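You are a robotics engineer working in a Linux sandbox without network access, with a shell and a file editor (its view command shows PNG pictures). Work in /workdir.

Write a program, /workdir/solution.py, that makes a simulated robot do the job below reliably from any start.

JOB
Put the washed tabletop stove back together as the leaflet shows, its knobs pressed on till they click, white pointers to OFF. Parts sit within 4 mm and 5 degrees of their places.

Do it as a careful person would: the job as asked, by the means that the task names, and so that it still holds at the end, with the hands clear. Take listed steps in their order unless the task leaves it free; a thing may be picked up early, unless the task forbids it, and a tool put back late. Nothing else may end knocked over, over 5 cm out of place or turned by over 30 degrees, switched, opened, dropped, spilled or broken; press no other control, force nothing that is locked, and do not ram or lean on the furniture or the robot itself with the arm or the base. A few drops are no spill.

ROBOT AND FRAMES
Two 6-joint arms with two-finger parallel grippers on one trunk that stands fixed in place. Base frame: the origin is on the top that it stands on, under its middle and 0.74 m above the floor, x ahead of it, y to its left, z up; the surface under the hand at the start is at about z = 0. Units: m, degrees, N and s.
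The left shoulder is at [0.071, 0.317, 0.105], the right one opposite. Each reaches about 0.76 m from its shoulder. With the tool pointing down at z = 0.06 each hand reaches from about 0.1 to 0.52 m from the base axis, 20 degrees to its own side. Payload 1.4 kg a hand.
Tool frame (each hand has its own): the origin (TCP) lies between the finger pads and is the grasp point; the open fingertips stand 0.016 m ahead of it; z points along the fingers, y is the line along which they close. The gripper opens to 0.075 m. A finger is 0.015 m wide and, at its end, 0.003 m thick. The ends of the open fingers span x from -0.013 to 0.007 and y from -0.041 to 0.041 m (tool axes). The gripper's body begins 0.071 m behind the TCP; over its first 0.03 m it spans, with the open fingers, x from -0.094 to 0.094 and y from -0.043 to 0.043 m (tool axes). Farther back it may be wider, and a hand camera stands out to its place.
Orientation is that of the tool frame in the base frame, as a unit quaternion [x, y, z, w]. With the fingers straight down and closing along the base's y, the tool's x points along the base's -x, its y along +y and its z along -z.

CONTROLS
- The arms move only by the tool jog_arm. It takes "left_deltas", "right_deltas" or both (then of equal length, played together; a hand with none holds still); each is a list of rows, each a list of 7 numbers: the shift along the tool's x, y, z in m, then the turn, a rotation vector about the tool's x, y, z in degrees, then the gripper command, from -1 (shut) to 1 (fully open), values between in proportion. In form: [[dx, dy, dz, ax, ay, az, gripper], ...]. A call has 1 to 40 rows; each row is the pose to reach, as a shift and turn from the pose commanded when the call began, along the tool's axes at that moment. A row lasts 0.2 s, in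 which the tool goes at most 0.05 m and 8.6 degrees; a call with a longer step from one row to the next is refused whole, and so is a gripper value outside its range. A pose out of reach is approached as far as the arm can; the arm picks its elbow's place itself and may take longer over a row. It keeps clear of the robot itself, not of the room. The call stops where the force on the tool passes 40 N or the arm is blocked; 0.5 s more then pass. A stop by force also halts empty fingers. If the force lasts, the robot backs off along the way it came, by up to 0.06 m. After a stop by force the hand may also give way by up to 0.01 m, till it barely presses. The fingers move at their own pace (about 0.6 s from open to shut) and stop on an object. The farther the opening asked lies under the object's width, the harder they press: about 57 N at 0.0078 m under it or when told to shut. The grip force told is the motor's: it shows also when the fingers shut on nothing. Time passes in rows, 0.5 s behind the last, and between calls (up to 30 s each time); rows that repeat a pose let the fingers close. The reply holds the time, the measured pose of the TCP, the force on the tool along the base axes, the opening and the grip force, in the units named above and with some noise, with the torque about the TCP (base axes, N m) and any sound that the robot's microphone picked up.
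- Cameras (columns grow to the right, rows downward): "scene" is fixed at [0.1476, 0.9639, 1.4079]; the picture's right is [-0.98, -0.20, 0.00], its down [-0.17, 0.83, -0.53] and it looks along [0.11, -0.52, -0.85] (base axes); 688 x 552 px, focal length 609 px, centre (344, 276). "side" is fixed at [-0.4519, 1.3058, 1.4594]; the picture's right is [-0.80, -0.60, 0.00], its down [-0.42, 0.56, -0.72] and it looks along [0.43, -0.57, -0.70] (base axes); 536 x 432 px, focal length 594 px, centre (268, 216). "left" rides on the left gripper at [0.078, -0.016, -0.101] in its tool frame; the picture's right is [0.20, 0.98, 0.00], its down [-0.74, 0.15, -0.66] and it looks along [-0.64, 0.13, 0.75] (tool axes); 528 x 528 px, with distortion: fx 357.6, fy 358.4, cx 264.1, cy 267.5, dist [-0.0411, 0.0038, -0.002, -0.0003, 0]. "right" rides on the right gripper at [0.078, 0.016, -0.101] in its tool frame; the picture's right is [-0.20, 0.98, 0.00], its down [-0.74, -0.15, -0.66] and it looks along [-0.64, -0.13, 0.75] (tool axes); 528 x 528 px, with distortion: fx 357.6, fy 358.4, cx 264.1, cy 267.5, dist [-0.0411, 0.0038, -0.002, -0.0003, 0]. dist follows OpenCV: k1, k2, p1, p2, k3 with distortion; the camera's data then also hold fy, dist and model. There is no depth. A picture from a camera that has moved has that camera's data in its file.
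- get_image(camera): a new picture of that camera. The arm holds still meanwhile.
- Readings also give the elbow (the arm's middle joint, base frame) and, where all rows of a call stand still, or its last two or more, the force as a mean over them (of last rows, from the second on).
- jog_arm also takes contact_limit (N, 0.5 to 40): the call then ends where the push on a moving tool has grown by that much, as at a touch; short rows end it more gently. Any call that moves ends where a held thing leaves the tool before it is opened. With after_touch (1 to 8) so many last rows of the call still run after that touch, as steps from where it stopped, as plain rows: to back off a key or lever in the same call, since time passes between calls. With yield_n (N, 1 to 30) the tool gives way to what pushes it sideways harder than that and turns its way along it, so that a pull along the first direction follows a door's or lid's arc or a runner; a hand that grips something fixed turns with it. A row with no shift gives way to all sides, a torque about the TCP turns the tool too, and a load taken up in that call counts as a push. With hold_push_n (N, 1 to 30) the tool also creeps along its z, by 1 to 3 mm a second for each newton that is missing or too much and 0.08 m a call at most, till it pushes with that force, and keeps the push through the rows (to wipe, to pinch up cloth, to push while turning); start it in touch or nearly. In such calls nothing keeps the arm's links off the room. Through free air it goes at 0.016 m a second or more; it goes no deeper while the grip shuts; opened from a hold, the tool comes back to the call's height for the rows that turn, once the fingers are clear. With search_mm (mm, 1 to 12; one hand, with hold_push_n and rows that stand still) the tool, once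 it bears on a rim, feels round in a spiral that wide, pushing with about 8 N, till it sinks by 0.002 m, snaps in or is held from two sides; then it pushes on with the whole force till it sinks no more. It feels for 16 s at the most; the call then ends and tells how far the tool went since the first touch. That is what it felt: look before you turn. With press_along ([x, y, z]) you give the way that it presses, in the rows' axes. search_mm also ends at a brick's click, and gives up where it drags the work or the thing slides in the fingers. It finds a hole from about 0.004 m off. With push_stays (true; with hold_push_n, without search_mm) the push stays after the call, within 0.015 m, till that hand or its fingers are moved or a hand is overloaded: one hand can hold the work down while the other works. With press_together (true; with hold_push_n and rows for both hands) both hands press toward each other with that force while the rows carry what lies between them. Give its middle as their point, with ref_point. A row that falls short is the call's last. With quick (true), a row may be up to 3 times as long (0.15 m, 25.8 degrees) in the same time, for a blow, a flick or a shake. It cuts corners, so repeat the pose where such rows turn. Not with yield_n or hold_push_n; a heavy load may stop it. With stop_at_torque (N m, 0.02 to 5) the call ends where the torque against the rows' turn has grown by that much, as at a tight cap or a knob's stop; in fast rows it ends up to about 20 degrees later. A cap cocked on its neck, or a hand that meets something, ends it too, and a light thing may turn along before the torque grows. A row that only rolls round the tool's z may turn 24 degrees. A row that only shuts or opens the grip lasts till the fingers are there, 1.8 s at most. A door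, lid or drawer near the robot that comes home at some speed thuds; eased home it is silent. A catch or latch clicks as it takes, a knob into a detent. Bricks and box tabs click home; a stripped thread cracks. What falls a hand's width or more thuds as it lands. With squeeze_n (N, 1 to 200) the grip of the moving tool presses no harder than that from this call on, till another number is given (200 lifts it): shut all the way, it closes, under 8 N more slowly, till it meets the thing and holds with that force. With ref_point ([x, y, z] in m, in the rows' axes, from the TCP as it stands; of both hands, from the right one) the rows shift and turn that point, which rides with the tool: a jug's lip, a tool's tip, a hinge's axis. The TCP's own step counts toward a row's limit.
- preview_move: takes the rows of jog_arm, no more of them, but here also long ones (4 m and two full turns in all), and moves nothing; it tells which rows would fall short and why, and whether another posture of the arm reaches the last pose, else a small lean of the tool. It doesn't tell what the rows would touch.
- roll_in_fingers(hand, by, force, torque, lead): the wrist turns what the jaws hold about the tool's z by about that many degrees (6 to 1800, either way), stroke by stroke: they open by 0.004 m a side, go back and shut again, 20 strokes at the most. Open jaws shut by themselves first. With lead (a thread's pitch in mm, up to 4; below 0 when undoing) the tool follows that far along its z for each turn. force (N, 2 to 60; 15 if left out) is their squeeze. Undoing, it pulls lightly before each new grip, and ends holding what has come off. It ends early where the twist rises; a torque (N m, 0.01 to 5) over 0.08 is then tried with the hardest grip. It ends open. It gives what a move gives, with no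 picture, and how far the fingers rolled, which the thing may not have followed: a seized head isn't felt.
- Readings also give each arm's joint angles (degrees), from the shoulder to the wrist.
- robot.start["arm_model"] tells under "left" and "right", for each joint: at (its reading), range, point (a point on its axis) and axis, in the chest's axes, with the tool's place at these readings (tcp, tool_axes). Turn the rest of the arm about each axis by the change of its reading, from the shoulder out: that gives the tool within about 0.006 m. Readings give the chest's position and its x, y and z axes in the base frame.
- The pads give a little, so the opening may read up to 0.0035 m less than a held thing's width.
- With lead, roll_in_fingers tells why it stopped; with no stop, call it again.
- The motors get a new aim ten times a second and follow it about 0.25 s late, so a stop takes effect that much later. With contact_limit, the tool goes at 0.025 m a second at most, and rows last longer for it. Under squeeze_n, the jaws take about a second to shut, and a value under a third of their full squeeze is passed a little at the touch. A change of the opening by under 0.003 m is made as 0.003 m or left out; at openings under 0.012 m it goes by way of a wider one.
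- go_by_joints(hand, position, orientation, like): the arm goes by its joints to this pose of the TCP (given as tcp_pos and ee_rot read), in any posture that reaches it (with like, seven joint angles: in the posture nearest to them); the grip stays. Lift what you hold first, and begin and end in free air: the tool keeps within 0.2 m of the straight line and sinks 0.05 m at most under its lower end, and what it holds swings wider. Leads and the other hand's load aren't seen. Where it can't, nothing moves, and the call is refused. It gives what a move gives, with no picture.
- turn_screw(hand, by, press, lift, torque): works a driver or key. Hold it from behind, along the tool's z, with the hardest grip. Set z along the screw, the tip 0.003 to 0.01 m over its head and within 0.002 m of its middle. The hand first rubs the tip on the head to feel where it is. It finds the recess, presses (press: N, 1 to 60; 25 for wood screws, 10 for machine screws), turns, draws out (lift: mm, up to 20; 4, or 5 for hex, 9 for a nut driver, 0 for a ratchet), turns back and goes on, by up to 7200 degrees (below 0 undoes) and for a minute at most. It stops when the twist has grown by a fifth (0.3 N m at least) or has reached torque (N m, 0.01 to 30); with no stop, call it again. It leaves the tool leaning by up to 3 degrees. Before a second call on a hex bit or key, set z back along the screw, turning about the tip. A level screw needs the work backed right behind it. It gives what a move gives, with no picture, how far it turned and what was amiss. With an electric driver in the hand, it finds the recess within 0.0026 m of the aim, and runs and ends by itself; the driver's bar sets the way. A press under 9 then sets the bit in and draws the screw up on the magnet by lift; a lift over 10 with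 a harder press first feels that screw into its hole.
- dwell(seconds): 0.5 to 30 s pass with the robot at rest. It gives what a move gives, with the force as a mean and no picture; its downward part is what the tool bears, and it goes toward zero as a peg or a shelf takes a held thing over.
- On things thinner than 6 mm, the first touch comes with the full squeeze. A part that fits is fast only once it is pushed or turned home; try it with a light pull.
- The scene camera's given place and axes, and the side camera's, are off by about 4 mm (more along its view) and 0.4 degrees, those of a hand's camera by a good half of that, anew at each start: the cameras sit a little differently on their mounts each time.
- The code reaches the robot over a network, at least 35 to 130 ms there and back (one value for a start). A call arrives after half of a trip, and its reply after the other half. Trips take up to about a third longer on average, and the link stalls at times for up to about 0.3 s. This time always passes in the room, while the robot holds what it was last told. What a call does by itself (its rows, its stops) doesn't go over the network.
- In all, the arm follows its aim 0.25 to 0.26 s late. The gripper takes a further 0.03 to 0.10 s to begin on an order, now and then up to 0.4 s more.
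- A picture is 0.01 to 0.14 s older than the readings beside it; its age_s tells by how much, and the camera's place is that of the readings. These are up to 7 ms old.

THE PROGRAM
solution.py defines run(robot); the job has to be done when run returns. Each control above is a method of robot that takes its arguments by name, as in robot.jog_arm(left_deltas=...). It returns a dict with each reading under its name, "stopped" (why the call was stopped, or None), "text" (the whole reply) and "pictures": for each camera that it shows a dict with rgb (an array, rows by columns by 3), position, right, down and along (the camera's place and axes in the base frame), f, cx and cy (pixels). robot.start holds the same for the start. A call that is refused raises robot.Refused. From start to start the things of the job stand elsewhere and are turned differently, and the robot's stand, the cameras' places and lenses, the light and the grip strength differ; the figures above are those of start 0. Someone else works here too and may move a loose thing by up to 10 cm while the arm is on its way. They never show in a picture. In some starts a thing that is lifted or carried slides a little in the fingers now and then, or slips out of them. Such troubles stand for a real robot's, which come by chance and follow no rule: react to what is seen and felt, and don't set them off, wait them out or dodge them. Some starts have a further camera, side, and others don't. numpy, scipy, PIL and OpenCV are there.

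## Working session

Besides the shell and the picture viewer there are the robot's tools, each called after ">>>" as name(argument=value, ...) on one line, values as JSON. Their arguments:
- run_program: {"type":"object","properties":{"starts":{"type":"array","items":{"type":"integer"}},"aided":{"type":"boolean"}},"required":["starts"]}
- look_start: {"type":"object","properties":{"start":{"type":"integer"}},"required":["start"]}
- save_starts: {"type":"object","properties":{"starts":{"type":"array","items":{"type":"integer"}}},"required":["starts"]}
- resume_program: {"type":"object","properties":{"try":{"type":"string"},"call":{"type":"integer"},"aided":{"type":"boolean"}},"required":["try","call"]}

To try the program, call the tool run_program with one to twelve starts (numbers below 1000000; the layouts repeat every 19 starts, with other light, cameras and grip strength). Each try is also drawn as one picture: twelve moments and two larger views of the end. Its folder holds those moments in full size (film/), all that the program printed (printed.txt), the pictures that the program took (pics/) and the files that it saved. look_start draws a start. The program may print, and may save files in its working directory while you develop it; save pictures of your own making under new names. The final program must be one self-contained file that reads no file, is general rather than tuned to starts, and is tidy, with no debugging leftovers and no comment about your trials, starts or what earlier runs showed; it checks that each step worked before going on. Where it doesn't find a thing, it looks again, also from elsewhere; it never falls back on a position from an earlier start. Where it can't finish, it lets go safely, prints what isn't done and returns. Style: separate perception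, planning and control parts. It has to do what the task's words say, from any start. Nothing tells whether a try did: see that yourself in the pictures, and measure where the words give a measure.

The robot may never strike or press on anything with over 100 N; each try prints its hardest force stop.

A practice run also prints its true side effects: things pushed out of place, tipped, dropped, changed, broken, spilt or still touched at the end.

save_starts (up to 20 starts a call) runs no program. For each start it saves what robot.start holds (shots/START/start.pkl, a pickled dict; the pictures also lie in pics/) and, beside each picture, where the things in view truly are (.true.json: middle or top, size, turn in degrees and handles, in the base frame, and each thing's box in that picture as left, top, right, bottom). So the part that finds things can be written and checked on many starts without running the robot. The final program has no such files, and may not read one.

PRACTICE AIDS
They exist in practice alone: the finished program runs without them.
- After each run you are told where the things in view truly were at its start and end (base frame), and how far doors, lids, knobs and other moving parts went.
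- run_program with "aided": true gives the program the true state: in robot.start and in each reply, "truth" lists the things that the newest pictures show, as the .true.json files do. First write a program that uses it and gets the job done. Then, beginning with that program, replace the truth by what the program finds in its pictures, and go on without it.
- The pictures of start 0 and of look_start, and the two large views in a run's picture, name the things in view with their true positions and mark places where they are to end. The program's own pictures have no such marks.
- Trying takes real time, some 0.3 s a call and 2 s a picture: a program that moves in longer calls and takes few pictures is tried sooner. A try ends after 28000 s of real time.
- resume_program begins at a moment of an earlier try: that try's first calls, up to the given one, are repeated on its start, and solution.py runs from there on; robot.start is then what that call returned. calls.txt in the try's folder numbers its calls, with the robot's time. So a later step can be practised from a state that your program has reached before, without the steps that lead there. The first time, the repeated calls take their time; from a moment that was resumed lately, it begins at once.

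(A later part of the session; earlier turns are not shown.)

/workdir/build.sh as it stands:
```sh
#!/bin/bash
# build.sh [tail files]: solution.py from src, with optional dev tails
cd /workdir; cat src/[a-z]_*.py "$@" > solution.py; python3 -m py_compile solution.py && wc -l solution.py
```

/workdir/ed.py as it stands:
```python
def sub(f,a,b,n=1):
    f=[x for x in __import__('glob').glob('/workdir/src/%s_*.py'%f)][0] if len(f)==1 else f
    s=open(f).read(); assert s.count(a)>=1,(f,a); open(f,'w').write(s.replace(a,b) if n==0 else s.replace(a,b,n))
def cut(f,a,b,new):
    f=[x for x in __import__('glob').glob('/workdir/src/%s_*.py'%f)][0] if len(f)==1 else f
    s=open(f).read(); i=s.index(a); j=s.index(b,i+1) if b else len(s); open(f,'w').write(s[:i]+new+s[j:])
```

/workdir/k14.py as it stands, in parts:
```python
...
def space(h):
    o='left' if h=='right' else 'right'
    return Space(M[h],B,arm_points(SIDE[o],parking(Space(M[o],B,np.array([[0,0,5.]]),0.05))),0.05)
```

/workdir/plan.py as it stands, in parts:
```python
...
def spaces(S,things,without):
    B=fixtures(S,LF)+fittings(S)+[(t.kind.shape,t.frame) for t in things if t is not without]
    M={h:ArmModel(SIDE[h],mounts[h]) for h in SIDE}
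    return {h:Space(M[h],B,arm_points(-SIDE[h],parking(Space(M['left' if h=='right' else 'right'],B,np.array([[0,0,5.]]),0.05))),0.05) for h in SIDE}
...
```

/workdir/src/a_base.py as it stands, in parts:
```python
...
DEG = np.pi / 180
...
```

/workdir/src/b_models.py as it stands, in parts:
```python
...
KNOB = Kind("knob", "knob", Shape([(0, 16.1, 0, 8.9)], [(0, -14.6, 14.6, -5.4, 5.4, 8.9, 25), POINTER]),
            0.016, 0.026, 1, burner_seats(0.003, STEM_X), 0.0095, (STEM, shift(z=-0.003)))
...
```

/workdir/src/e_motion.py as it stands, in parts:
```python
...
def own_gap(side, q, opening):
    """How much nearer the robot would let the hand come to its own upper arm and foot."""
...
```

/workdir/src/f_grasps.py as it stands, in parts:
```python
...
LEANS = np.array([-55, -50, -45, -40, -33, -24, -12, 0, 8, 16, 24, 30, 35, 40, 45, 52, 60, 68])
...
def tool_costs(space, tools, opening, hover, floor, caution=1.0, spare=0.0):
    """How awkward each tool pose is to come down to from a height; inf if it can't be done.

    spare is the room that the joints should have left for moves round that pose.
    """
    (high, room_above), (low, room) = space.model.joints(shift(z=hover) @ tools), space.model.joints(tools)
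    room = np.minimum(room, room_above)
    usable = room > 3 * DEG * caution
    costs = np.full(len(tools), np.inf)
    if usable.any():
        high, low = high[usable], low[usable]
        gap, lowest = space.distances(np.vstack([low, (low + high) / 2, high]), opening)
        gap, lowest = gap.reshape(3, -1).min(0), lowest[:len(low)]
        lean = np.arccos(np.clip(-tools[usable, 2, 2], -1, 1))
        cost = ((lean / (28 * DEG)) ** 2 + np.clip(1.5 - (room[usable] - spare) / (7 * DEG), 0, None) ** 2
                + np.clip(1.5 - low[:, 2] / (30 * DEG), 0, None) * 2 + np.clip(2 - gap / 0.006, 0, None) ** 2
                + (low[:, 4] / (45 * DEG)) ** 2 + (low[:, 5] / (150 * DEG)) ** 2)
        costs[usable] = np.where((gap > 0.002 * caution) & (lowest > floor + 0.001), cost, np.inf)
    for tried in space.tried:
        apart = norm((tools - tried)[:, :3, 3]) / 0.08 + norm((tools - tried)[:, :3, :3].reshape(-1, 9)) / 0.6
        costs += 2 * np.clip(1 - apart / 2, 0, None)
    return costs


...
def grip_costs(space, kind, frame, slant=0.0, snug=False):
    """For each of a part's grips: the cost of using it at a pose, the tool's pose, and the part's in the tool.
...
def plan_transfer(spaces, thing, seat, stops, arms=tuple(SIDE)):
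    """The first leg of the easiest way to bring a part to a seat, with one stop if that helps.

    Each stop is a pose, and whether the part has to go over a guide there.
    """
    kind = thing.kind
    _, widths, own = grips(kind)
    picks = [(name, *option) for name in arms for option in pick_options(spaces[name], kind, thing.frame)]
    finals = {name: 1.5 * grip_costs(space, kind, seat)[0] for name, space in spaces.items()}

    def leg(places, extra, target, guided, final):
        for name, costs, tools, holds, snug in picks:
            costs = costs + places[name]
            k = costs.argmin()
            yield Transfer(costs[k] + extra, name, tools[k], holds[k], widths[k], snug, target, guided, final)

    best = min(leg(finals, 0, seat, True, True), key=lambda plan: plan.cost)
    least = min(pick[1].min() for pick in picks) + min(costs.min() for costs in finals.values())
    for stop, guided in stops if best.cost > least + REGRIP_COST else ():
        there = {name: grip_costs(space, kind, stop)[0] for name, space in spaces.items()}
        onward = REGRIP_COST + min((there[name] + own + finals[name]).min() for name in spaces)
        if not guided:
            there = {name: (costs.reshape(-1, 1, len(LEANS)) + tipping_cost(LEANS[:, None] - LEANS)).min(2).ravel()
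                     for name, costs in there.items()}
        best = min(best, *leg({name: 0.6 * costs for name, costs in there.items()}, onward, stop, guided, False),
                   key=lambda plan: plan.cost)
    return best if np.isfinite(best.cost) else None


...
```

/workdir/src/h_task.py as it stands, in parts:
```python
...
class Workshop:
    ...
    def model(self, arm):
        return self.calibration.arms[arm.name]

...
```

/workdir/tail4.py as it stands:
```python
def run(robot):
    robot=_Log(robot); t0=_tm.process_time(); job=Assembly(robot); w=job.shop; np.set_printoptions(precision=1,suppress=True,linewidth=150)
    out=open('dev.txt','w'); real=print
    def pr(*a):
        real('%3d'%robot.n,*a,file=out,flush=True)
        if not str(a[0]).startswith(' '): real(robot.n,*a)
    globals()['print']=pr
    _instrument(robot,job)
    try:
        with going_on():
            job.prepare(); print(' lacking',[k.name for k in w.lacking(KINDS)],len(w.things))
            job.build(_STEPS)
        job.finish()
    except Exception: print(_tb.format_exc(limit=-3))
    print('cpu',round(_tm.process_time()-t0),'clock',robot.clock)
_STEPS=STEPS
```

```bash
cd /workdir; export OMP_NUM_THREADS=1; cat > e1.py <<'E'
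from ed import *
sub('f','''                + (low[:, 4] / (45 * DEG)) ** 2 + (low[:, 5] / (150 * DEG)) ** 2)
''','''                + (low[:, 4] / (45 * DEG)) ** 2 + (low[:, 5] / (150 * DEG)) ** 2)
        if space.leeway:
            cost += np.clip(2.5 - own_gap(space.model.side, low, opening) / 0.004, 0, None) ** 2
''')
sub('f','''        costs += 2 * np.clip(1 - apart / 2, 0, None)
''','''        costs += np.interp(apart, [0, 0.2, 2], [3.3, 1.8, 0])
''')
sub('f','''    finals = {name: 1.5 * grip_costs(space, kind, seat)[0] for name, space in spaces.items()}
''','''    cocking = (kind is KNOB) * np.resize(LEANS / 10, len(widths)) ** 2     # a leaning hand turns as it presses
    finals = {name: 1.5 * grip_costs(space, kind, seat)[0] + cocking for name, space in spaces.items()}
''')
E
python3 e1.py; ./build.sh dev.py tail4.py; cat plan.py | head -40
```

```text
2783 solution.py
from lib import *
s0,_=shot(0); mounts={h:inv(read_pose(s0,h))@camera_pose(s0['pictures'][h]) for h in SIDE}
LF=NEAREST_LEAFLET
def spaces(S,things,without):
    B=fixtures(S,LF)+fittings(S)+[(t.kind.shape,t.frame) for t in things if t is not without]
    M={h:ArmModel(SIDE[h],mounts[h]) for h in SIDE}
    return {h:Space(M[h],B,arm_points(-SIDE[h],parking(Space(M['left' if h=='right' else 'right'],B,np.array([[0,0,5.]]),0.05))),0.05) for h in SIDE}
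def tilted(t,S):
    if t.tilt<5 or t.kind is GUARD: return t
    p=t.middle; y=p[1]-S[1,3]; f=t.kind.family
    d=180 if f=='knob' or p[0]<0.2 else -90 if f=='ring' and y<0.28 or f=='bowl' and y<-0.56 else 0
    t.frame=pose(rot_z(d*DEG)@rot_y(t.tilt*DEG)@rot_z(-d*DEG)@t.frame[:3,:3],p)@shift(z=-t.kind.height/2); return t
def layout(i):
    s,ts=shot(i); S=true_stove(ts); return S,[tilted(t,S) for t in truth_things(ts)]+[Thing(KNOB,pose(rot_z(i*1.3),[*k,0])) for k in pickle.load(open('extra_knobs.pkl','rb'))[i]]
if __name__=='__main__':
 for i in (range(int(sys.argv[1]),19,2) if len(sys.argv)==2 else map(int,sys.argv[2:])):
    S,th=layout(i); out=[]; spots=board_spots(th); holders=[dataclasses.replace(t) for t in th if t.kind is GUARD]; t0=time.time()
    for step in STEPS:
        todo=sorted([(k,j) for k in step for j in range(len(k.seats))],key=lambda kj:kj[0].seats[kj[1]][1,3]*(-1 if kj[0].family in('bowl','cover') else 1))
        for k,j in todo:
            seat=S@k.seats[j]; txt=''; cur=None
            for _ in range(3):
                c=[cur] if cur else [t for t in th if t.kind is k and t.seat is None]
                if not c: txt='?'; break
                P=[]
                for t in c:
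                    if k.family in('bowl','support'): stops=[S@x for n,x in enumerate(k.seats) if n!=j]
                    elif k is GUARD: stops=[]
                    else: stops=[S@pose(rot_z(a*DEG),(-0.066,y,0)) for y in(-.073,.073) for a in(range(0,360,45) if k is KNOB else[0])]
                    stops=[x for x in stops if not any(o.kind.family==k.family and norm((o.frame-x)[:3,3])<0.03 for o in th)]
                    stops=[(x,k.is_wide) for x in stops]+([] if k is GUARD else [(x,False) for x in free_spots(spots,k,[o for o in th if o.seat is None]+holders)])
                    p=plan_transfer(spaces(S,th,t),t,seat,stops)
                    if p: P.append((p.cost,p,t))
                if not P: txt+='FAIL'+str([t.frame[:2,3].round(2).tolist() for t in c]); t=c[0]; t.frame=seat; t.seat=j; break
                _,p,t=min(P,key=lambda x:x[0]); sl=abs((inv(t.frame)@p.tool)[2,1])>0.02; t.frame=p.target; cur=t; txt+='%s%.0f%s%s/%.0f'%(p.arm[0],tilt_of(p.tool*[1,-1,-1,1])/DEG,'s' if k is KNOB and p.width>0.02 else '','*'*int(sl),p.cost)+('' if p.final else '>' if p.target[2,3]>0.04 else '>>')
                if p.final: t.seat=j; break
            out.append(txt)
        out.append('|')
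    print(i,' '.join(out),'%.0fs'%(time.time()-t0),flush=True)
```

>>> run_program(starts=[304,305,306,307,309,310,312,314,315,317,318,319])

```text
start 304: the program ran to its end; ended at 1729 s after 764 calls; force stops 0; side effects: none; picture: runs/026_start304/film.png
truly, at the start (base frame, m): green tabletop stove middle [0.32, 0.1, 0.04], turned -90.0 degrees; drip bowl middle [0.554, -0.3, 0.017], turned -91.0 degrees; large flame ring middle [0.47, 0.488, 0.019], turned -89.0 degrees; large flame cover middle [0.341, -0.281, 0.017], turned -92.0 degrees; pot support middle [0.342, 0.61, 0.033], turned -89.0 degrees; drip bowl middle [0.439, -0.482, 0.017], turned 80.0 degrees; small flame ring middle [0.559, 0.394, 0.019], turned 81.0 degrees; small flame cover middle [0.316, -0.391, 0.017], turned 162.0 degrees; pot support middle [0.346, 0.45, 0.033], turned -89.0 degrees; drip bowl middle [0.203, -0.478, 0.017], turned 87.0 degrees; medium flame ring middle [0.488, 0.378, 0.019], turned 156.0 degrees; medium flame cover middle [0.257, -0.288, 0.017], turned 9.0 degrees; pot support middle [0.536, 0.667, 0.031], turned -87.0 degrees; wind guard middle [0.388, -0.198, 0.048], turned -2.0 degrees; red stove knob middle [0.22, 0.461, 0.023], turned 124.0 degrees; red stove knob middle [0.147, 0.467, 0.013], turned -36.0 degrees
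truly, at the end (base frame, m): green tabletop stove middle [0.32, 0.1, 0.04], turned -90.0 degrees; drip bowl middle [0.33, -0.044, 0.062], turned 2.0 degrees; large flame ring middle [0.332, 0.245, 0.076], turned -117.0 degrees; large flame cover middle [0.332, 0.246, 0.085], turned 44.0 degrees; pot support middle [0.331, -0.046, 0.078], turned -180.0 degrees; drip bowl middle [0.331, 0.101, 0.062], turned 103.0 degrees; small flame ring middle [0.332, 0.1, 0.076], turned 41.0 degrees; small flame cover middle [0.331, 0.1, 0.085], turned -164.0 degrees; pot support middle [0.332, 0.101, 0.078], turned -180.0 degrees; drip bowl middle [0.331, 0.246, 0.062], turned -122.0 degrees; medium flame ring middle [0.331, -0.046, 0.076], turned 122.0 degrees; medium flame cover middle [0.331, -0.046, 0.085], turned 51.0 degrees; pot support middle [0.33, 0.245, 0.078], turned 180.0 degrees; wind guard middle [0.406, 0.101, 0.093], turned 90.0 degrees; red stove knob middle [0.235, -0.045, 0.071], turned -90.0 degrees; red stove knob middle [0.235, 0.1, 0.071], turned -90.0 degrees
327 Setback: the small flame cover isn't under the hand
476 Setback: the pot support doesn't rest as it should
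582 Setback: the guard's second end missed its clip
764 The stove is back together.
764 cpu 174 clock 1729.4

start 305: the program ran to its end; ended at 1713 s after 717 calls; force stops 0; side effects: none; picture: runs/026_start305/film.png
truly, at the start (base frame, m): green tabletop stove middle [0.31, 0.001, 0.04], turned -87.0 degrees; drip bowl middle [0.475, -0.402, 0.017], turned 78.0 degrees; large flame ring middle [0.455, 0.331, 0.019], turned 151.0 degrees; large flame cover middle [0.352, -0.371, 0.017], turned -90.0 degrees; pot support middle [0.34, 0.5, 0.033], turned -90.0 degrees; drip bowl middle [0.525, -0.611, 0.016], turned -103.0 degrees; small flame ring middle [0.557, 0.372, 0.019], turned 108.0 degrees; small flame cover middle [0.319, -0.468, 0.017], turned 0.0 degrees; pot support middle [0.337, 0.357, 0.033], turned 84.0 degrees; drip bowl middle [0.23, -0.583, 0.017], turned -100.0 degrees; medium flame ring middle [0.549, 0.255, 0.017], turned 38.0 degrees; medium flame cover middle [0.262, -0.352, 0.017], turned -90.0 degrees; pot support middle [0.522, 0.54, 0.033], turned -65.0 degrees; wind guard middle [0.396, -0.287, 0.048], turned 0.0 degrees; red stove knob middle [0.155, 0.402, 0.013], turned -71.0 degrees; red stove knob middle [0.178, 0.467, 0.019], turned 9.0 degrees
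truly, at the end (base frame, m): green tabletop stove middle [0.31, 0.001, 0.04], turned -87.0 degrees; drip bowl middle [0.321, 0.002, 0.062], turned 103.0 degrees; large flame ring middle [0.315, 0.146, 0.076], turned 118.0 degrees; large flame cover middle [0.316, 0.146, 0.085], turned -38.0 degrees; pot support middle [0.326, -0.142, 0.078], turned -177.0 degrees; drip bowl middle [0.327, -0.142, 0.062], turned -11.0 degrees; small flame ring middle [0.322, 0.001, 0.076], turned 48.0 degrees; small flame cover middle [0.321, 0.001, 0.091], turned 39.0 degrees; pot support middle [0.321, 0.002, 0.078], turned 3.0 degrees; drip bowl middle [0.314, 0.146, 0.062], turned 112.0 degrees; medium flame ring middle [0.328, -0.143, 0.076], turned -15.0 degrees; medium flame cover middle [0.328, -0.143, 0.085], turned 43.0 degrees; pot support middle [0.315, 0.145, 0.078], turned -178.0 degrees; wind guard middle [0.398, 0.005, 0.093], turned 93.0 degrees; red stove knob middle [0.219, 0.142, 0.071], turned -88.0 degrees; red stove knob middle [0.225, -0.003, 0.071], turned -87.0 degrees
315 Setback: the right arm was held up: stopped in row 8 (right hand): the held thing left the tool; the commanded pose is now the measured one
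717 The stove is back together.
717 cpu 174 clock 1712.7

start 306: the program ran to its end; ended at 1977 s after 781 calls; force stops 0; side effects: none; picture: runs/026_start306/film.png
truly, at the start (base frame, m): green tabletop stove middle [0.323, 0.001, 0.04], turned -85.0 degrees; drip bowl middle [0.538, -0.412, 0.017], turned -178.0 degrees; large flame ring middle [0.451, 0.317, 0.019], turned 100.0 degrees; large flame cover middle [0.355, -0.426, 0.017], turned -27.0 degrees; pot support middle [0.375, 0.512, 0.033], turned -153.0 degrees; drip bowl middle [0.486, -0.548, 0.017], turned 65.0 degrees; small flame ring middle [0.535, 0.37, 0.019], turned -111.0 degrees; small flame cover middle [0.266, -0.411, 0.017], turned -180.0 degrees; pot support middle [0.34, 0.34, 0.033], turned -90.0 degrees; drip bowl middle [0.277, -0.598, 0.017], turned 21.0 degrees; medium flame ring middle [0.555, 0.277, 0.019], turned 47.0 degrees; medium flame cover middle [0.255, -0.345, 0.017], turned -90.0 degrees; pot support middle [0.581, 0.48, 0.031], turned 102.0 degrees; wind guard middle [0.39, -0.281, 0.048], turned 0.0 degrees; red stove knob middle [0.145, 0.322, 0.013], turned -162.0 degrees; red stove knob middle [0.205, 0.518, 0.023], turned -160.0 degrees
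truly, at the end (base frame, m): green tabletop stove middle [0.323, 0.001, 0.04], turned -85.0 degrees; drip bowl middle [0.345, -0.144, 0.062], turned -78.0 degrees; large flame ring middle [0.321, 0.146, 0.076], turned 26.0 degrees; large flame cover middle [0.321, 0.146, 0.085], turned 45.0 degrees; pot support middle [0.345, -0.146, 0.078], turned 94.0 degrees; drip bowl middle [0.333, 0.002, 0.062], turned 122.0 degrees; small flame ring middle [0.333, 0.001, 0.076], turned -152.0 degrees; small flame cover middle [0.333, 0.0, 0.085], turned -105.0 degrees; pot support middle [0.334, 0.001, 0.078], turned -176.0 degrees; drip bowl middle [0.322, 0.146, 0.062], turned 136.0 degrees; medium flame ring middle [0.346, -0.144, 0.076], turned 72.0 degrees; medium flame cover middle [0.345, -0.143, 0.085], turned 7.0 degrees; pot support middle [0.323, 0.145, 0.078], turned 5.0 degrees; wind guard middle [0.409, 0.008, 0.093], turned 95.0 degrees; red stove knob middle [0.226, 0.138, 0.071], turned -86.0 degrees; red stove knob middle [0.249, -0.151, 0.071], turned -84.0 degrees
74 Setback: the drip bowl isn't where it was
245 Setback: the fingers missed the large flame ring
556 Setback: the fingers missed the knob
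573 Setback: the fingers missed the knob
719 Setback: the knob doesn't rest as it should
781 The stove is back together.
781 cpu 287 clock 1977.4

start 307: the program ran to its end; ended at 1993 s after 853 calls; force stops 0; side effects: none; picture: runs/026_start307/film.png
truly, at the start (base frame, m): green tabletop stove middle [0.33, -0.195, 0.04], turned -86.0 degrees; drip bowl middle [0.569, -0.682, 0.017], turned 169.0 degrees; large flame ring middle [0.558, 0.059, 0.016], turned 12.0 degrees; large flame cover middle [0.358, -0.773, 0.017], turned 152.0 degrees; pot support middle [0.369, 0.323, 0.033], turned -178.0 degrees; drip bowl middle [0.481, -0.815, 0.015], turned -169.0 degrees; small flame ring middle [0.45, 0.157, 0.019], turned -179.0 degrees; small flame cover middle [0.362, -0.651, 0.017], turned -83.0 degrees; pot support middle [0.34, 0.14, 0.033], turned -90.0 degrees; drip bowl middle [0.214, -0.763, 0.017], turned -64.0 degrees; medium flame ring middle [0.465, 0.098, 0.019], turned -90.0 degrees; medium flame cover middle [0.256, -0.545, 0.017], turned -91.0 degrees; pot support middle [0.515, 0.279, 0.033], turned 86.0 degrees; wind guard middle [0.393, -0.484, 0.048], turned -1.0 degrees; red stove knob middle [0.221, 0.25, 0.023], turned -19.0 degrees; red stove knob middle [0.142, 0.166, 0.013], turned -14.0 degrees
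truly, at the end (base frame, m): green tabletop stove middle [0.33, -0.195, 0.04], turned -86.0 degrees; drip bowl middle [0.341, -0.195, 0.062], turned -149.0 degrees; large flame ring middle [0.331, -0.051, 0.076], turned 8.0 degrees; large flame cover middle [0.331, -0.05, 0.085], turned -105.0 degrees; pot support middle [0.331, -0.05, 0.078], turned 94.0 degrees; drip bowl middle [0.351, -0.34, 0.062], turned -69.0 degrees; small flame ring middle [0.341, -0.195, 0.076], turned 113.0 degrees; small flame cover middle [0.34, -0.195, 0.085], turned -10.0 degrees; pot support middle [0.351, -0.339, 0.078], turned -176.0 degrees; drip bowl middle [0.33, -0.05, 0.062], turned 30.0 degrees; medium flame ring middle [0.35, -0.339, 0.076], turned -178.0 degrees; medium flame cover middle [0.35, -0.34, 0.085], turned -48.0 degrees; pot support middle [0.341, -0.195, 0.078], turned 4.0 degrees; wind guard middle [0.418, -0.188, 0.093], turned 94.0 degrees; red stove knob middle [0.255, -0.346, 0.071], turned -85.0 degrees; red stove knob middle [0.245, -0.201, 0.071], turned -85.0 degrees
191 Setback: the drip bowl isn't under the hand
853 The stove is back together.
853 cpu 194 clock 1993.2

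start 309: the program ran to its end; ended at 1985 s after 814 calls; force stops 0; side effects: none; picture: runs/026_start309/film.png
truly, at the start (base frame, m): green tabletop stove middle [0.329, -0.1, 0.04], turned -86.0 degrees; drip bowl middle [0.537, -0.537, 0.017], turned 9.0 degrees; large flame ring middle [0.544, 0.266, 0.019], turned 109.0 degrees; large flame cover middle [0.387, -0.501, 0.017], turned -129.0 degrees; pot support middle [0.338, 0.456, 0.033], turned 95.0 degrees; drip bowl middle [0.49, -0.685, 0.017], turned 48.0 degrees; small flame ring middle [0.547, 0.148, 0.015], turned -137.0 degrees; small flame cover middle [0.357, -0.694, 0.017], turned 94.0 degrees; pot support middle [0.321, 0.242, 0.033], turned 175.0 degrees; drip bowl middle [0.224, -0.709, 0.017], turned -139.0 degrees; medium flame ring middle [0.465, 0.198, 0.019], turned -90.0 degrees; medium flame cover middle [0.26, -0.478, 0.017], turned -93.0 degrees; pot support middle [0.519, 0.468, 0.032], turned 172.0 degrees; wind guard middle [0.398, -0.42, 0.048], turned -3.0 degrees; red stove knob middle [0.26, 0.354, 0.023], turned 43.0 degrees; red stove knob middle [0.165, 0.229, 0.013], turned -89.0 degrees
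truly, at the end (base frame, m): green tabletop stove middle [0.329, -0.1, 0.04], turned -86.0 degrees; drip bowl middle [0.339, -0.098, 0.062], turned 155.0 degrees; large flame ring middle [0.331, 0.045, 0.076], turned 71.0 degrees; large flame cover middle [0.331, 0.045, 0.085], turned -12.0 degrees; pot support middle [0.35, -0.245, 0.078], turned 4.0 degrees; drip bowl middle [0.349, -0.243, 0.062], turned 160.0 degrees; small flame ring middle [0.339, -0.1, 0.076], turned -164.0 degrees; small flame cover middle [0.339, -0.1, 0.085], turned -35.0 degrees; pot support middle [0.331, 0.045, 0.078], turned -176.0 degrees; drip bowl middle [0.33, 0.044, 0.062], turned -13.0 degrees; medium flame ring middle [0.349, -0.244, 0.076], turned 100.0 degrees; medium flame cover middle [0.348, -0.245, 0.085], turned -17.0 degrees; pot support middle [0.339, -0.1, 0.078], turned 94.0 degrees; wind guard middle [0.416, -0.094, 0.093], turned 94.0 degrees; red stove knob middle [0.253, -0.25, 0.071], turned -85.0 degrees; red stove knob middle [0.244, -0.106, 0.071], turned -86.0 degrees
315 Setback: the right arm was held up: stopped in row 9 (right hand): the held thing left the tool; the commanded pose is now the measured one
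814 The stove is back together.
814 cpu 180 clock 1985.2

start 310: the program ran to its end; ended at 1803 s after 756 calls; force stops 0; side effects: none; picture: runs/026_start310/film.png
truly, at the start (base frame, m): green tabletop stove middle [0.271, 0.092, 0.04], turned -88.0 degrees; drip bowl middle [0.529, -0.262, 0.016], turned -90.0 degrees; large flame ring middle [0.418, 0.483, 0.019], turned -89.0 degrees; large flame cover middle [0.27, -0.492, 0.017], turned -15.0 degrees; pot support middle [0.244, 0.642, 0.033], turned 159.0 degrees; drip bowl middle [0.478, -0.416, 0.017], turned 56.0 degrees; small flame ring middle [0.532, 0.5, 0.015], turned 129.0 degrees; small flame cover middle [0.269, -0.334, 0.017], turned 51.0 degrees; pot support middle [0.293, 0.447, 0.033], turned -89.0 degrees; drip bowl middle [0.143, -0.436, 0.017], turned 168.0 degrees; medium flame ring middle [0.419, 0.406, 0.019], turned -89.0 degrees; medium flame cover middle [0.258, -0.247, 0.017], turned -20.0 degrees; pot support middle [0.418, 0.643, 0.033], turned -5.0 degrees; wind guard middle [0.331, -0.188, 0.048], turned 1.0 degrees; red stove knob middle [0.125, 0.416, 0.013], turned 11.0 degrees; red stove knob middle [0.081, 0.473, 0.013], turned 104.0 degrees
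truly, at the end (base frame, m): green tabletop stove middle [0.271, 0.092, 0.04], turned -88.0 degrees; drip bowl middle [0.278, 0.237, 0.062], turned -42.0 degrees; large flame ring middle [0.277, 0.236, 0.076], turned -132.0 degrees; large flame cover middle [0.278, 0.236, 0.085], turned 131.0 degrees; pot support middle [0.279, 0.235, 0.078], turned 92.0 degrees; drip bowl middle [0.283, 0.091, 0.062], turned 124.0 degrees; small flame ring middle [0.282, 0.092, 0.076], turned 81.0 degrees; small flame cover middle [0.282, 0.092, 0.085], turned 126.0 degrees; pot support middle [0.288, -0.054, 0.078], turned -178.0 degrees; drip bowl middle [0.287, -0.052, 0.062], turned -180.0 degrees; medium flame ring middle [0.288, -0.053, 0.076], turned -173.0 degrees; medium flame cover middle [0.287, -0.053, 0.085], turned 96.0 degrees; pot support middle [0.284, 0.09, 0.078], turned -88.0 degrees; wind guard middle [0.358, 0.096, 0.093], turned 92.0 degrees; red stove knob middle [0.186, 0.088, 0.071], turned -88.0 degrees; red stove knob middle [0.181, 0.233, 0.071], turned -88.0 degrees
151 Setback: the drip bowl isn't under the hand
171 Setback: the right arm was held up: out of reach
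172 Setback: the right arm was held up: out of reach
173 Setback: the right arm was held up: out of reach
174 Setback: the right arm was held up: out of reach
175 Setback: the right arm was held up: out of reach
177 Setback: the right arm was held up: out of reach
238 Setback: the small flame ring isn't under the hand
638 Setback: the fingers missed the knob
756 The stove is back together.
756 cpu 234 clock 1802.7

start 312: the program ran to its end; ended at 1810 s after 485 calls; force stops 0; side effects: none; picture: runs/026_start312/film.png
truly, at the start (base frame, m): green tabletop stove middle [0.316, 0.103, 0.04], turned -88.0 degrees; drip bowl middle [0.465, -0.37, 0.017], turned -90.0 degrees; large flame ring middle [0.465, 0.475, 0.019], turned -90.0 degrees; large flame cover middle [0.354, -0.255, 0.017], turned 9.0 degrees; pot support middle [0.333, 0.67, 0.033], turned 91.0 degrees; drip bowl middle [0.496, -0.518, 0.017], turned -174.0 degrees; small flame ring middle [0.554, 0.366, 0.019], turned -6.0 degrees; small flame cover middle [0.265, -0.333, 0.017], turned -135.0 degrees; pot support middle [0.34, 0.44, 0.033], turned -90.0 degrees; drip bowl middle [0.222, -0.459, 0.017], turned 20.0 degrees; medium flame ring middle [0.575, 0.475, 0.017], turned -110.0 degrees; medium flame cover middle [0.259, -0.264, 0.017], turned -89.0 degrees; pot support middle [0.54, 0.644, 0.032], turned -60.0 degrees; wind guard middle [0.393, -0.199, 0.048], turned 1.0 degrees; red stove knob middle [0.181, 0.578, 0.019], turned -36.0 degrees; red stove knob middle [0.137, 0.515, 0.013], turned -124.0 degrees
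truly, at the end (base frame, m): green tabletop stove middle [0.316, 0.103, 0.04], turned -88.0 degrees; drip bowl middle [0.322, -0.208, 0.061], turned -9.0 degrees; large flame ring middle [0.465, 0.475, 0.019], turned -90.0 degrees; large flame cover middle [0.354, -0.256, 0.017], turned 13.0 degrees; pot support middle [0.333, 0.67, 0.033], turned 91.0 degrees; drip bowl middle [0.327, 0.105, 0.062], turned -69.0 degrees; small flame ring middle [0.554, 0.366, 0.019], turned -6.0 degrees; small flame cover middle [0.265, -0.33, 0.017], turned -135.0 degrees; pot support middle [0.34, 0.44, 0.033], turned -90.0 degrees; drip bowl middle [0.333, -0.041, 0.062], turned 152.0 degrees; medium flame ring middle [0.575, 0.475, 0.017], turned -110.0 degrees; medium flame cover middle [0.259, -0.261, 0.017], turned -89.0 degrees; pot support middle [0.54, 0.644, 0.032], turned -60.0 degrees; wind guard middle [0.393, -0.192, 0.047], turned 1.0 degrees; red stove knob middle [0.181, 0.578, 0.019], turned -36.0 degrees; red stove knob middle [0.137, 0.515, 0.013], turned -124.0 degrees
185 Setback: the right arm was held up: stopped in row 17 (right hand): the held thing left the tool; the commanded pose is now the measured one
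250 Setback: no drip bowl can be found
304 Setback: no drip bowl can be found
365 Setback: no drip bowl can be found
425 Setback: no drip bowl can be found
481 Setback: no drip bowl can be found
485 Not put on: drip bowl, large flame ring, small flame ring, medium flame ring, large flame cover, small flame cover, medium flame cover, pot support, pot support, pot support, wind guard, knob, knob, knob.
485 cpu 816 clock 1810.4

start 314: the program ran to its end; ended at 2109 s after 984 calls; force stops 0; side effects: none; picture: runs/026_start314/film.png
truly, at the start (base frame, m): green tabletop stove middle [0.313, 0.097, 0.04], turned -89.0 degrees; drip bowl middle [0.523, -0.266, 0.017], turned -1.0 degrees; large flame ring middle [0.499, 0.516, 0.019], turned 17.0 degrees; large flame cover middle [0.352, -0.278, 0.017], turned -90.0 degrees; pot support middle [0.34, 0.6, 0.033], turned -90.0 degrees; drip bowl middle [0.533, -0.445, 0.017], turned 58.0 degrees; small flame ring middle [0.58, 0.499, 0.015], turned -130.0 degrees; small flame cover middle [0.292, -0.328, 0.017], turned -90.0 degrees; pot support middle [0.34, 0.44, 0.033], turned -90.0 degrees; drip bowl middle [0.351, -0.473, 0.017], turned -139.0 degrees; medium flame ring middle [0.464, 0.389, 0.019], turned -116.0 degrees; pot support middle [0.512, 0.664, 0.033], turned 177.0 degrees; wind guard middle [0.396, -0.194, 0.048], turned 0.0 degrees; red stove knob middle [0.167, 0.51, 0.013], turned 64.0 degrees; red stove knob middle [0.136, 0.454, 0.013], turned -68.0 degrees; red stove knob middle [0.239, 0.6, 0.023], turned -85.0 degrees
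truly, at the end (base frame, m): green tabletop stove middle [0.313, 0.097, 0.04], turned -89.0 degrees; drip bowl middle [0.326, -0.047, 0.062], turned 55.0 degrees; large flame ring middle [0.321, 0.242, 0.076], turned -15.0 degrees; large flame cover middle [0.32, 0.242, 0.085], turned 137.0 degrees; pot support middle [0.323, 0.096, 0.078], turned -179.0 degrees; drip bowl middle [0.323, 0.098, 0.062], turned 125.0 degrees; small flame ring middle [0.323, 0.096, 0.076], turned 167.0 degrees; small flame cover middle [0.323, 0.097, 0.085], turned -28.0 degrees; pot support middle [0.326, -0.049, 0.078], turned -179.0 degrees; drip bowl middle [0.32, 0.243, 0.062], turned -30.0 degrees; medium flame ring middle [0.326, -0.048, 0.076], turned 179.0 degrees; pot support middle [0.321, 0.242, 0.078], turned 91.0 degrees; wind guard middle [0.4, 0.1, 0.093], turned 91.0 degrees; red stove knob middle [0.225, 0.24, 0.071], turned -90.0 degrees; red stove knob middle [0.228, 0.095, 0.071], turned -90.0 degrees; red stove knob middle [0.23, -0.05, 0.071], turned -90.0 degrees
319 Setback: the right arm was held up: stopped in row 6 (right hand): the held thing left the tool; the commanded pose is now the measured one
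606 Setback: the guard's second end missed its clip
640 Setback: the guard's first end missed its clip
697 Setback: the guard's second end missed its clip
754 Setback: the guard's second end missed its clip
788 Setback: the guard's first end missed its clip
930 Setback: the fingers missed the knob
984 The stove is back together.
984 cpu 162 clock 2108.9

start 315: the program ran to its end; ended at 1668 s after 717 calls; force stops 0; side effects: none; picture: runs/026_start315/film.png
truly, at the start (base frame, m): green tabletop stove middle [0.323, 0.098, 0.04], turned -88.0 degrees; drip bowl middle [0.551, -0.293, 0.017], turned 137.0 degrees; large flame ring middle [0.465, 0.475, 0.019], turned -90.0 degrees; large flame cover middle [0.382, -0.296, 0.017], turned -86.0 degrees; pot support middle [0.34, 0.6, 0.033], turned -90.0 degrees; drip bowl middle [0.523, -0.484, 0.017], turned -114.0 degrees; small flame ring middle [0.553, 0.419, 0.019], turned -87.0 degrees; small flame cover middle [0.358, -0.381, 0.017], turned -2.0 degrees; pot support middle [0.34, 0.44, 0.033], turned -90.0 degrees; drip bowl middle [0.292, -0.506, 0.016], turned -106.0 degrees; medium flame ring middle [0.465, 0.398, 0.019], turned -90.0 degrees; medium flame cover middle [0.257, -0.33, 0.017], turned 72.0 degrees; pot support middle [0.49, 0.6, 0.033], turned -90.0 degrees; wind guard middle [0.38, -0.179, 0.048], turned 2.0 degrees; red stove knob middle [0.208, 0.632, 0.023], turned -35.0 degrees; red stove knob middle [0.204, 0.512, 0.023], turned 58.0 degrees
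truly, at the end (base frame, m): green tabletop stove middle [0.323, 0.098, 0.04], turned -88.0 degrees; drip bowl middle [0.338, -0.047, 0.062], turned -163.0 degrees; large flame ring middle [0.329, 0.242, 0.076], turned -90.0 degrees; large flame cover middle [0.329, 0.242, 0.085], turned 17.0 degrees; pot support middle [0.333, 0.097, 0.078], turned -178.0 degrees; drip bowl middle [0.328, 0.244, 0.062], turned 25.0 degrees; small flame ring middle [0.333, 0.097, 0.076], turned -136.0 degrees; small flame cover middle [0.333, 0.097, 0.085], turned 62.0 degrees; pot support middle [0.338, -0.049, 0.078], turned -178.0 degrees; drip bowl middle [0.333, 0.099, 0.062], turned 89.0 degrees; medium flame ring middle [0.338, -0.048, 0.076], turned -170.0 degrees; medium flame cover middle [0.338, -0.047, 0.085], turned 127.0 degrees; pot support middle [0.328, 0.242, 0.078], turned -178.0 degrees; wind guard middle [0.41, 0.101, 0.093], turned 92.0 degrees; red stove knob middle [0.238, 0.094, 0.071], turned -89.0 degrees; red stove knob middle [0.232, 0.239, 0.071], turned -89.0 degrees
137 Setback: the drip bowl can't be set down as it is held
717 The stove is back together.
717 cpu 123 clock 1667.5

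start 317: the program ran to its end; ended at 3177 s after 1538 calls; force stops 0; side effects: none; picture: runs/026_start317/film.png
truly, at the start (base frame, m): green tabletop stove middle [0.336, 0.139, 0.04], turned -91.0 degrees; drip bowl middle [0.499, -0.23, 0.017], turned -164.0 degrees; large flame ring middle [0.467, 0.536, 0.019], turned -91.0 degrees; large flame cover middle [0.338, -0.224, 0.017], turned -91.0 degrees; pot support middle [0.346, 0.694, 0.033], turned -97.0 degrees; drip bowl middle [0.523, -0.43, 0.017], turned -80.0 degrees; small flame ring middle [0.581, 0.563, 0.016], turned -115.0 degrees; small flame cover middle [0.194, -0.369, 0.017], turned -86.0 degrees; pot support middle [0.358, 0.516, 0.033], turned 98.0 degrees; drip bowl middle [0.311, -0.428, 0.017], turned -131.0 degrees; medium flame ring middle [0.523, 0.411, 0.016], turned 73.0 degrees; medium flame cover middle [0.317, -0.302, 0.017], turned -147.0 degrees; pot support middle [0.493, 0.661, 0.033], turned -91.0 degrees; wind guard middle [0.384, -0.14, 0.048], turned -1.0 degrees; red stove knob middle [0.144, 0.474, 0.013], turned -110.0 degrees; red stove knob middle [0.16, 0.583, 0.013], turned 89.0 degrees
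truly, at the end (base frame, m): green tabletop stove middle [0.336, 0.139, 0.04], turned -91.0 degrees; drip bowl middle [0.344, -0.005, 0.062], turned -124.0 degrees; large flame ring middle [0.349, 0.284, 0.076], turned -75.0 degrees; large flame cover middle [0.348, 0.285, 0.085], turned -51.0 degrees; pot support middle [0.344, 0.138, 0.078], turned 179.0 degrees; drip bowl middle [0.346, 0.138, 0.062], turned -17.0 degrees; small flame ring middle [0.346, 0.14, 0.076], turned -157.0 degrees; small flame cover middle [0.346, 0.14, 0.085], turned 21.0 degrees; pot support middle [0.344, -0.006, 0.078], turned -1.0 degrees; drip bowl middle [0.349, 0.284, 0.062], turned -11.0 degrees; medium flame ring middle [0.344, -0.006, 0.076], turned -175.0 degrees; medium flame cover middle [0.344, -0.006, 0.085], turned -107.0 degrees; pot support middle [0.348, 0.283, 0.078], turned 179.0 degrees; wind guard middle [0.399, 0.145, 0.089], turned -91.0 degrees; red stove knob middle [0.144, 0.474, 0.013], turned -110.0 degrees; red stove knob middle [0.16, 0.583, 0.013], turned 89.0 degrees
585 Setback: the guard's second end missed its clip
642 Setback: the guard's second end missed its clip
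699 Setback: the guard's second end missed its clip
756 Setback: the guard's second end missed its clip
813 Setback: the guard's second end missed its clip
870 Setback: the guard's second end missed its clip
927 Setback: the guard's second end missed its clip
984 Setback: the guard's second end missed its clip
985 Setback: the wind guard doesn't go home
1021 Setback: the wind guard isn't where it was
1037 Setback: the wind guard isn't where it was
1071 Setback: the fingers missed the wind guard
1106 Setback: the fingers missed the wind guard
1106 Setback: no wind guard could be put on
1141 Setback: the fingers missed the wind guard
1172 Setback: the fingers missed the wind guard
1203 Setback: the fingers missed the wind guard
1233 Setback: the wind guard isn't where it was
1264 Setback: the fingers missed the wind guard
1264 Setback: no wind guard could be put on
1305 Setback: the wind guard isn't where it was
1326 Setback: the wind guard isn't where it was
1349 Setback: the wind guard isn't under the hand
1379 Setback: the fingers missed the wind guard
1389 Setback: the wind guard can't be gripped
1389 Setback: no wind guard could be put on
1403 Setback: the wind guard can't be gripped
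1412 Setback: the wind guard can't be gripped
1421 Setback: the wind guard can't be gripped
1430 Setback: the wind guard can't be gripped
1439 Setback: the wind guard can't be gripped
1439 Setback: no wind guard could be put on
1453 Setback: the wind guard can't be gripped
1462 Setback: the wind guard can't be gripped
1484 Setback: the fingers missed the wind guard
1507 Setback: the fingers missed the wind guard
1530 Setback: the fingers missed the wind guard
1530 Setback: no wind guard could be put on
1538 Not put on: wind guard, knob, knob, knob.
1538 cpu 282 clock 3176.5

start 318: the program ran to its end; ended at 1623 s after 667 calls; force stops 0; side effects: none; picture: runs/026_start318/film.png
truly, at the start (base frame, m): green tabletop stove middle [0.263, -0.001, 0.04], turned -89.0 degrees; drip bowl middle [0.414, -0.386, 0.017], turned -89.0 degrees; large flame ring middle [0.415, 0.375, 0.019], turned -90.0 degrees; large flame cover middle [0.299, -0.373, 0.017], turned -89.0 degrees; pot support middle [0.29, 0.5, 0.033], turned -90.0 degrees; drip bowl middle [0.361, -0.601, 0.017], turned 70.0 degrees; small flame ring middle [0.508, 0.262, 0.019], turned 117.0 degrees; small flame cover middle [0.24, -0.424, 0.017], turned -89.0 degrees; pot support middle [0.29, 0.34, 0.033], turned -90.0 degrees; drip bowl middle [0.196, -0.557, 0.017], turned 174.0 degrees; medium flame ring middle [0.388, 0.45, 0.019], turned 96.0 degrees; medium flame cover middle [0.208, -0.354, 0.017], turned -89.0 degrees; pot support middle [0.51, 0.528, 0.032], turned -156.0 degrees; wind guard middle [0.343, -0.288, 0.048], turned 1.0 degrees; red stove knob middle [0.129, 0.351, 0.019], turned -165.0 degrees; red stove knob middle [0.086, 0.477, 0.013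], turned -167.0 degrees
truly, at the end (base frame, m): green tabletop stove middle [0.263, -0.001, 0.04], turned -89.0 degrees; drip bowl middle [0.279, -0.146, 0.062], turned -51.0 degrees; large flame ring middle [0.271, 0.144, 0.076], turned -135.0 degrees; large flame cover middle [0.27, 0.144, 0.085], turned -36.0 degrees; pot support middle [0.28, -0.148, 0.078], turned -180.0 degrees; drip bowl middle [0.274, 0.0, 0.062], turned 165.0 degrees; small flame ring middle [0.274, -0.001, 0.076], turned 9.0 degrees; small flame cover middle [0.273, -0.001, 0.085], turned 4.0 degrees; pot support middle [0.275, -0.001, 0.078], turned -179.0 degrees; drip bowl middle [0.271, 0.145, 0.062], turned -83.0 degrees; medium flame ring middle [0.278, -0.146, 0.076], turned 14.0 degrees; pot support middle [0.271, 0.143, 0.078], turned -179.0 degrees; wind guard middle [0.351, 0.001, 0.093], turned 91.0 degrees; red stove knob middle [0.175, 0.142, 0.071], turned -89.0 degrees; red stove knob middle [0.182, -0.148, 0.071], turned -88.0 degrees; red stove knob middle [0.178, -0.003, 0.071], turned -87.0 degrees
386 Setback: a move is out of the left arm's reach
617 Setback: the knob doesn't rest as it should
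667 The stove is back together.
667 cpu 196 clock 1622.6

start 319: the program ran to its end; ended at 1925 s after 797 calls; force stops 0; side effects: none; picture: runs/026_start319/film.png
truly, at the start (base frame, m): green tabletop stove middle [0.313, 0.063, 0.04], turned -91.0 degrees; drip bowl middle [0.513, -0.355, 0.017], turned 72.0 degrees; large flame ring middle [0.565, 0.317, 0.016], turned -177.0 degrees; large flame cover middle [0.4, -0.352, 0.017], turned 93.0 degrees; pot support middle [0.34, 0.55, 0.033], turned -90.0 degrees; drip bowl middle [0.503, -0.571, 0.016], turned 72.0 degrees; small flame ring middle [0.535, 0.39, 0.019], turned -90.0 degrees; small flame cover middle [0.292, -0.424, 0.017], turned 60.0 degrees; pot support middle [0.34, 0.39, 0.033], turned -90.0 degrees; drip bowl middle [0.33, -0.55, 0.017], turned -123.0 degrees; medium flame ring middle [0.461, 0.395, 0.019], turned 72.0 degrees; medium flame cover middle [0.262, -0.304, 0.017], turned -92.0 degrees; pot support middle [0.534, 0.61, 0.031], turned -68.0 degrees; wind guard middle [0.399, -0.244, 0.048], turned -2.0 degrees; red stove knob middle [0.154, 0.473, 0.013], turned 58.0 degrees; red stove knob middle [0.231, 0.605, 0.023], turned 173.0 degrees
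truly, at the end (base frame, m): green tabletop stove middle [0.313, 0.063, 0.04], turned -91.0 degrees; drip bowl middle [0.324, 0.062, 0.062], turned 89.0 degrees; large flame ring middle [0.326, 0.208, 0.076], turned 172.0 degrees; large flame cover middle [0.326, 0.209, 0.085], turned -76.0 degrees; pot support middle [0.326, 0.06, 0.079], turned 179.0 degrees; drip bowl middle [0.321, -0.081, 0.062], turned -163.0 degrees; small flame ring middle [0.324, 0.062, 0.076], turned 107.0 degrees; small flame cover middle [0.324, 0.062, 0.085], turned 148.0 degrees; pot support middle [0.322, -0.083, 0.078], turned 179.0 degrees; drip bowl middle [0.326, 0.208, 0.062], turned -18.0 degrees; medium flame ring middle [0.321, -0.083, 0.076], turned 8.0 degrees; medium flame cover middle [0.321, -0.083, 0.085], turned 19.0 degrees; pot support middle [0.325, 0.209, 0.078], turned 179.0 degrees; wind guard middle [0.401, 0.063, 0.093], turned 89.0 degrees; red stove knob middle [0.228, 0.064, 0.071], turned -92.0 degrees; red stove knob middle [0.226, -0.081, 0.071], turned -92.0 degrees
486 Setback: the pot support doesn't rest as it should
596 Setback: the guard's second end missed its clip
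797 The stove is back together.
797 cpu 211 clock 1925.0
```

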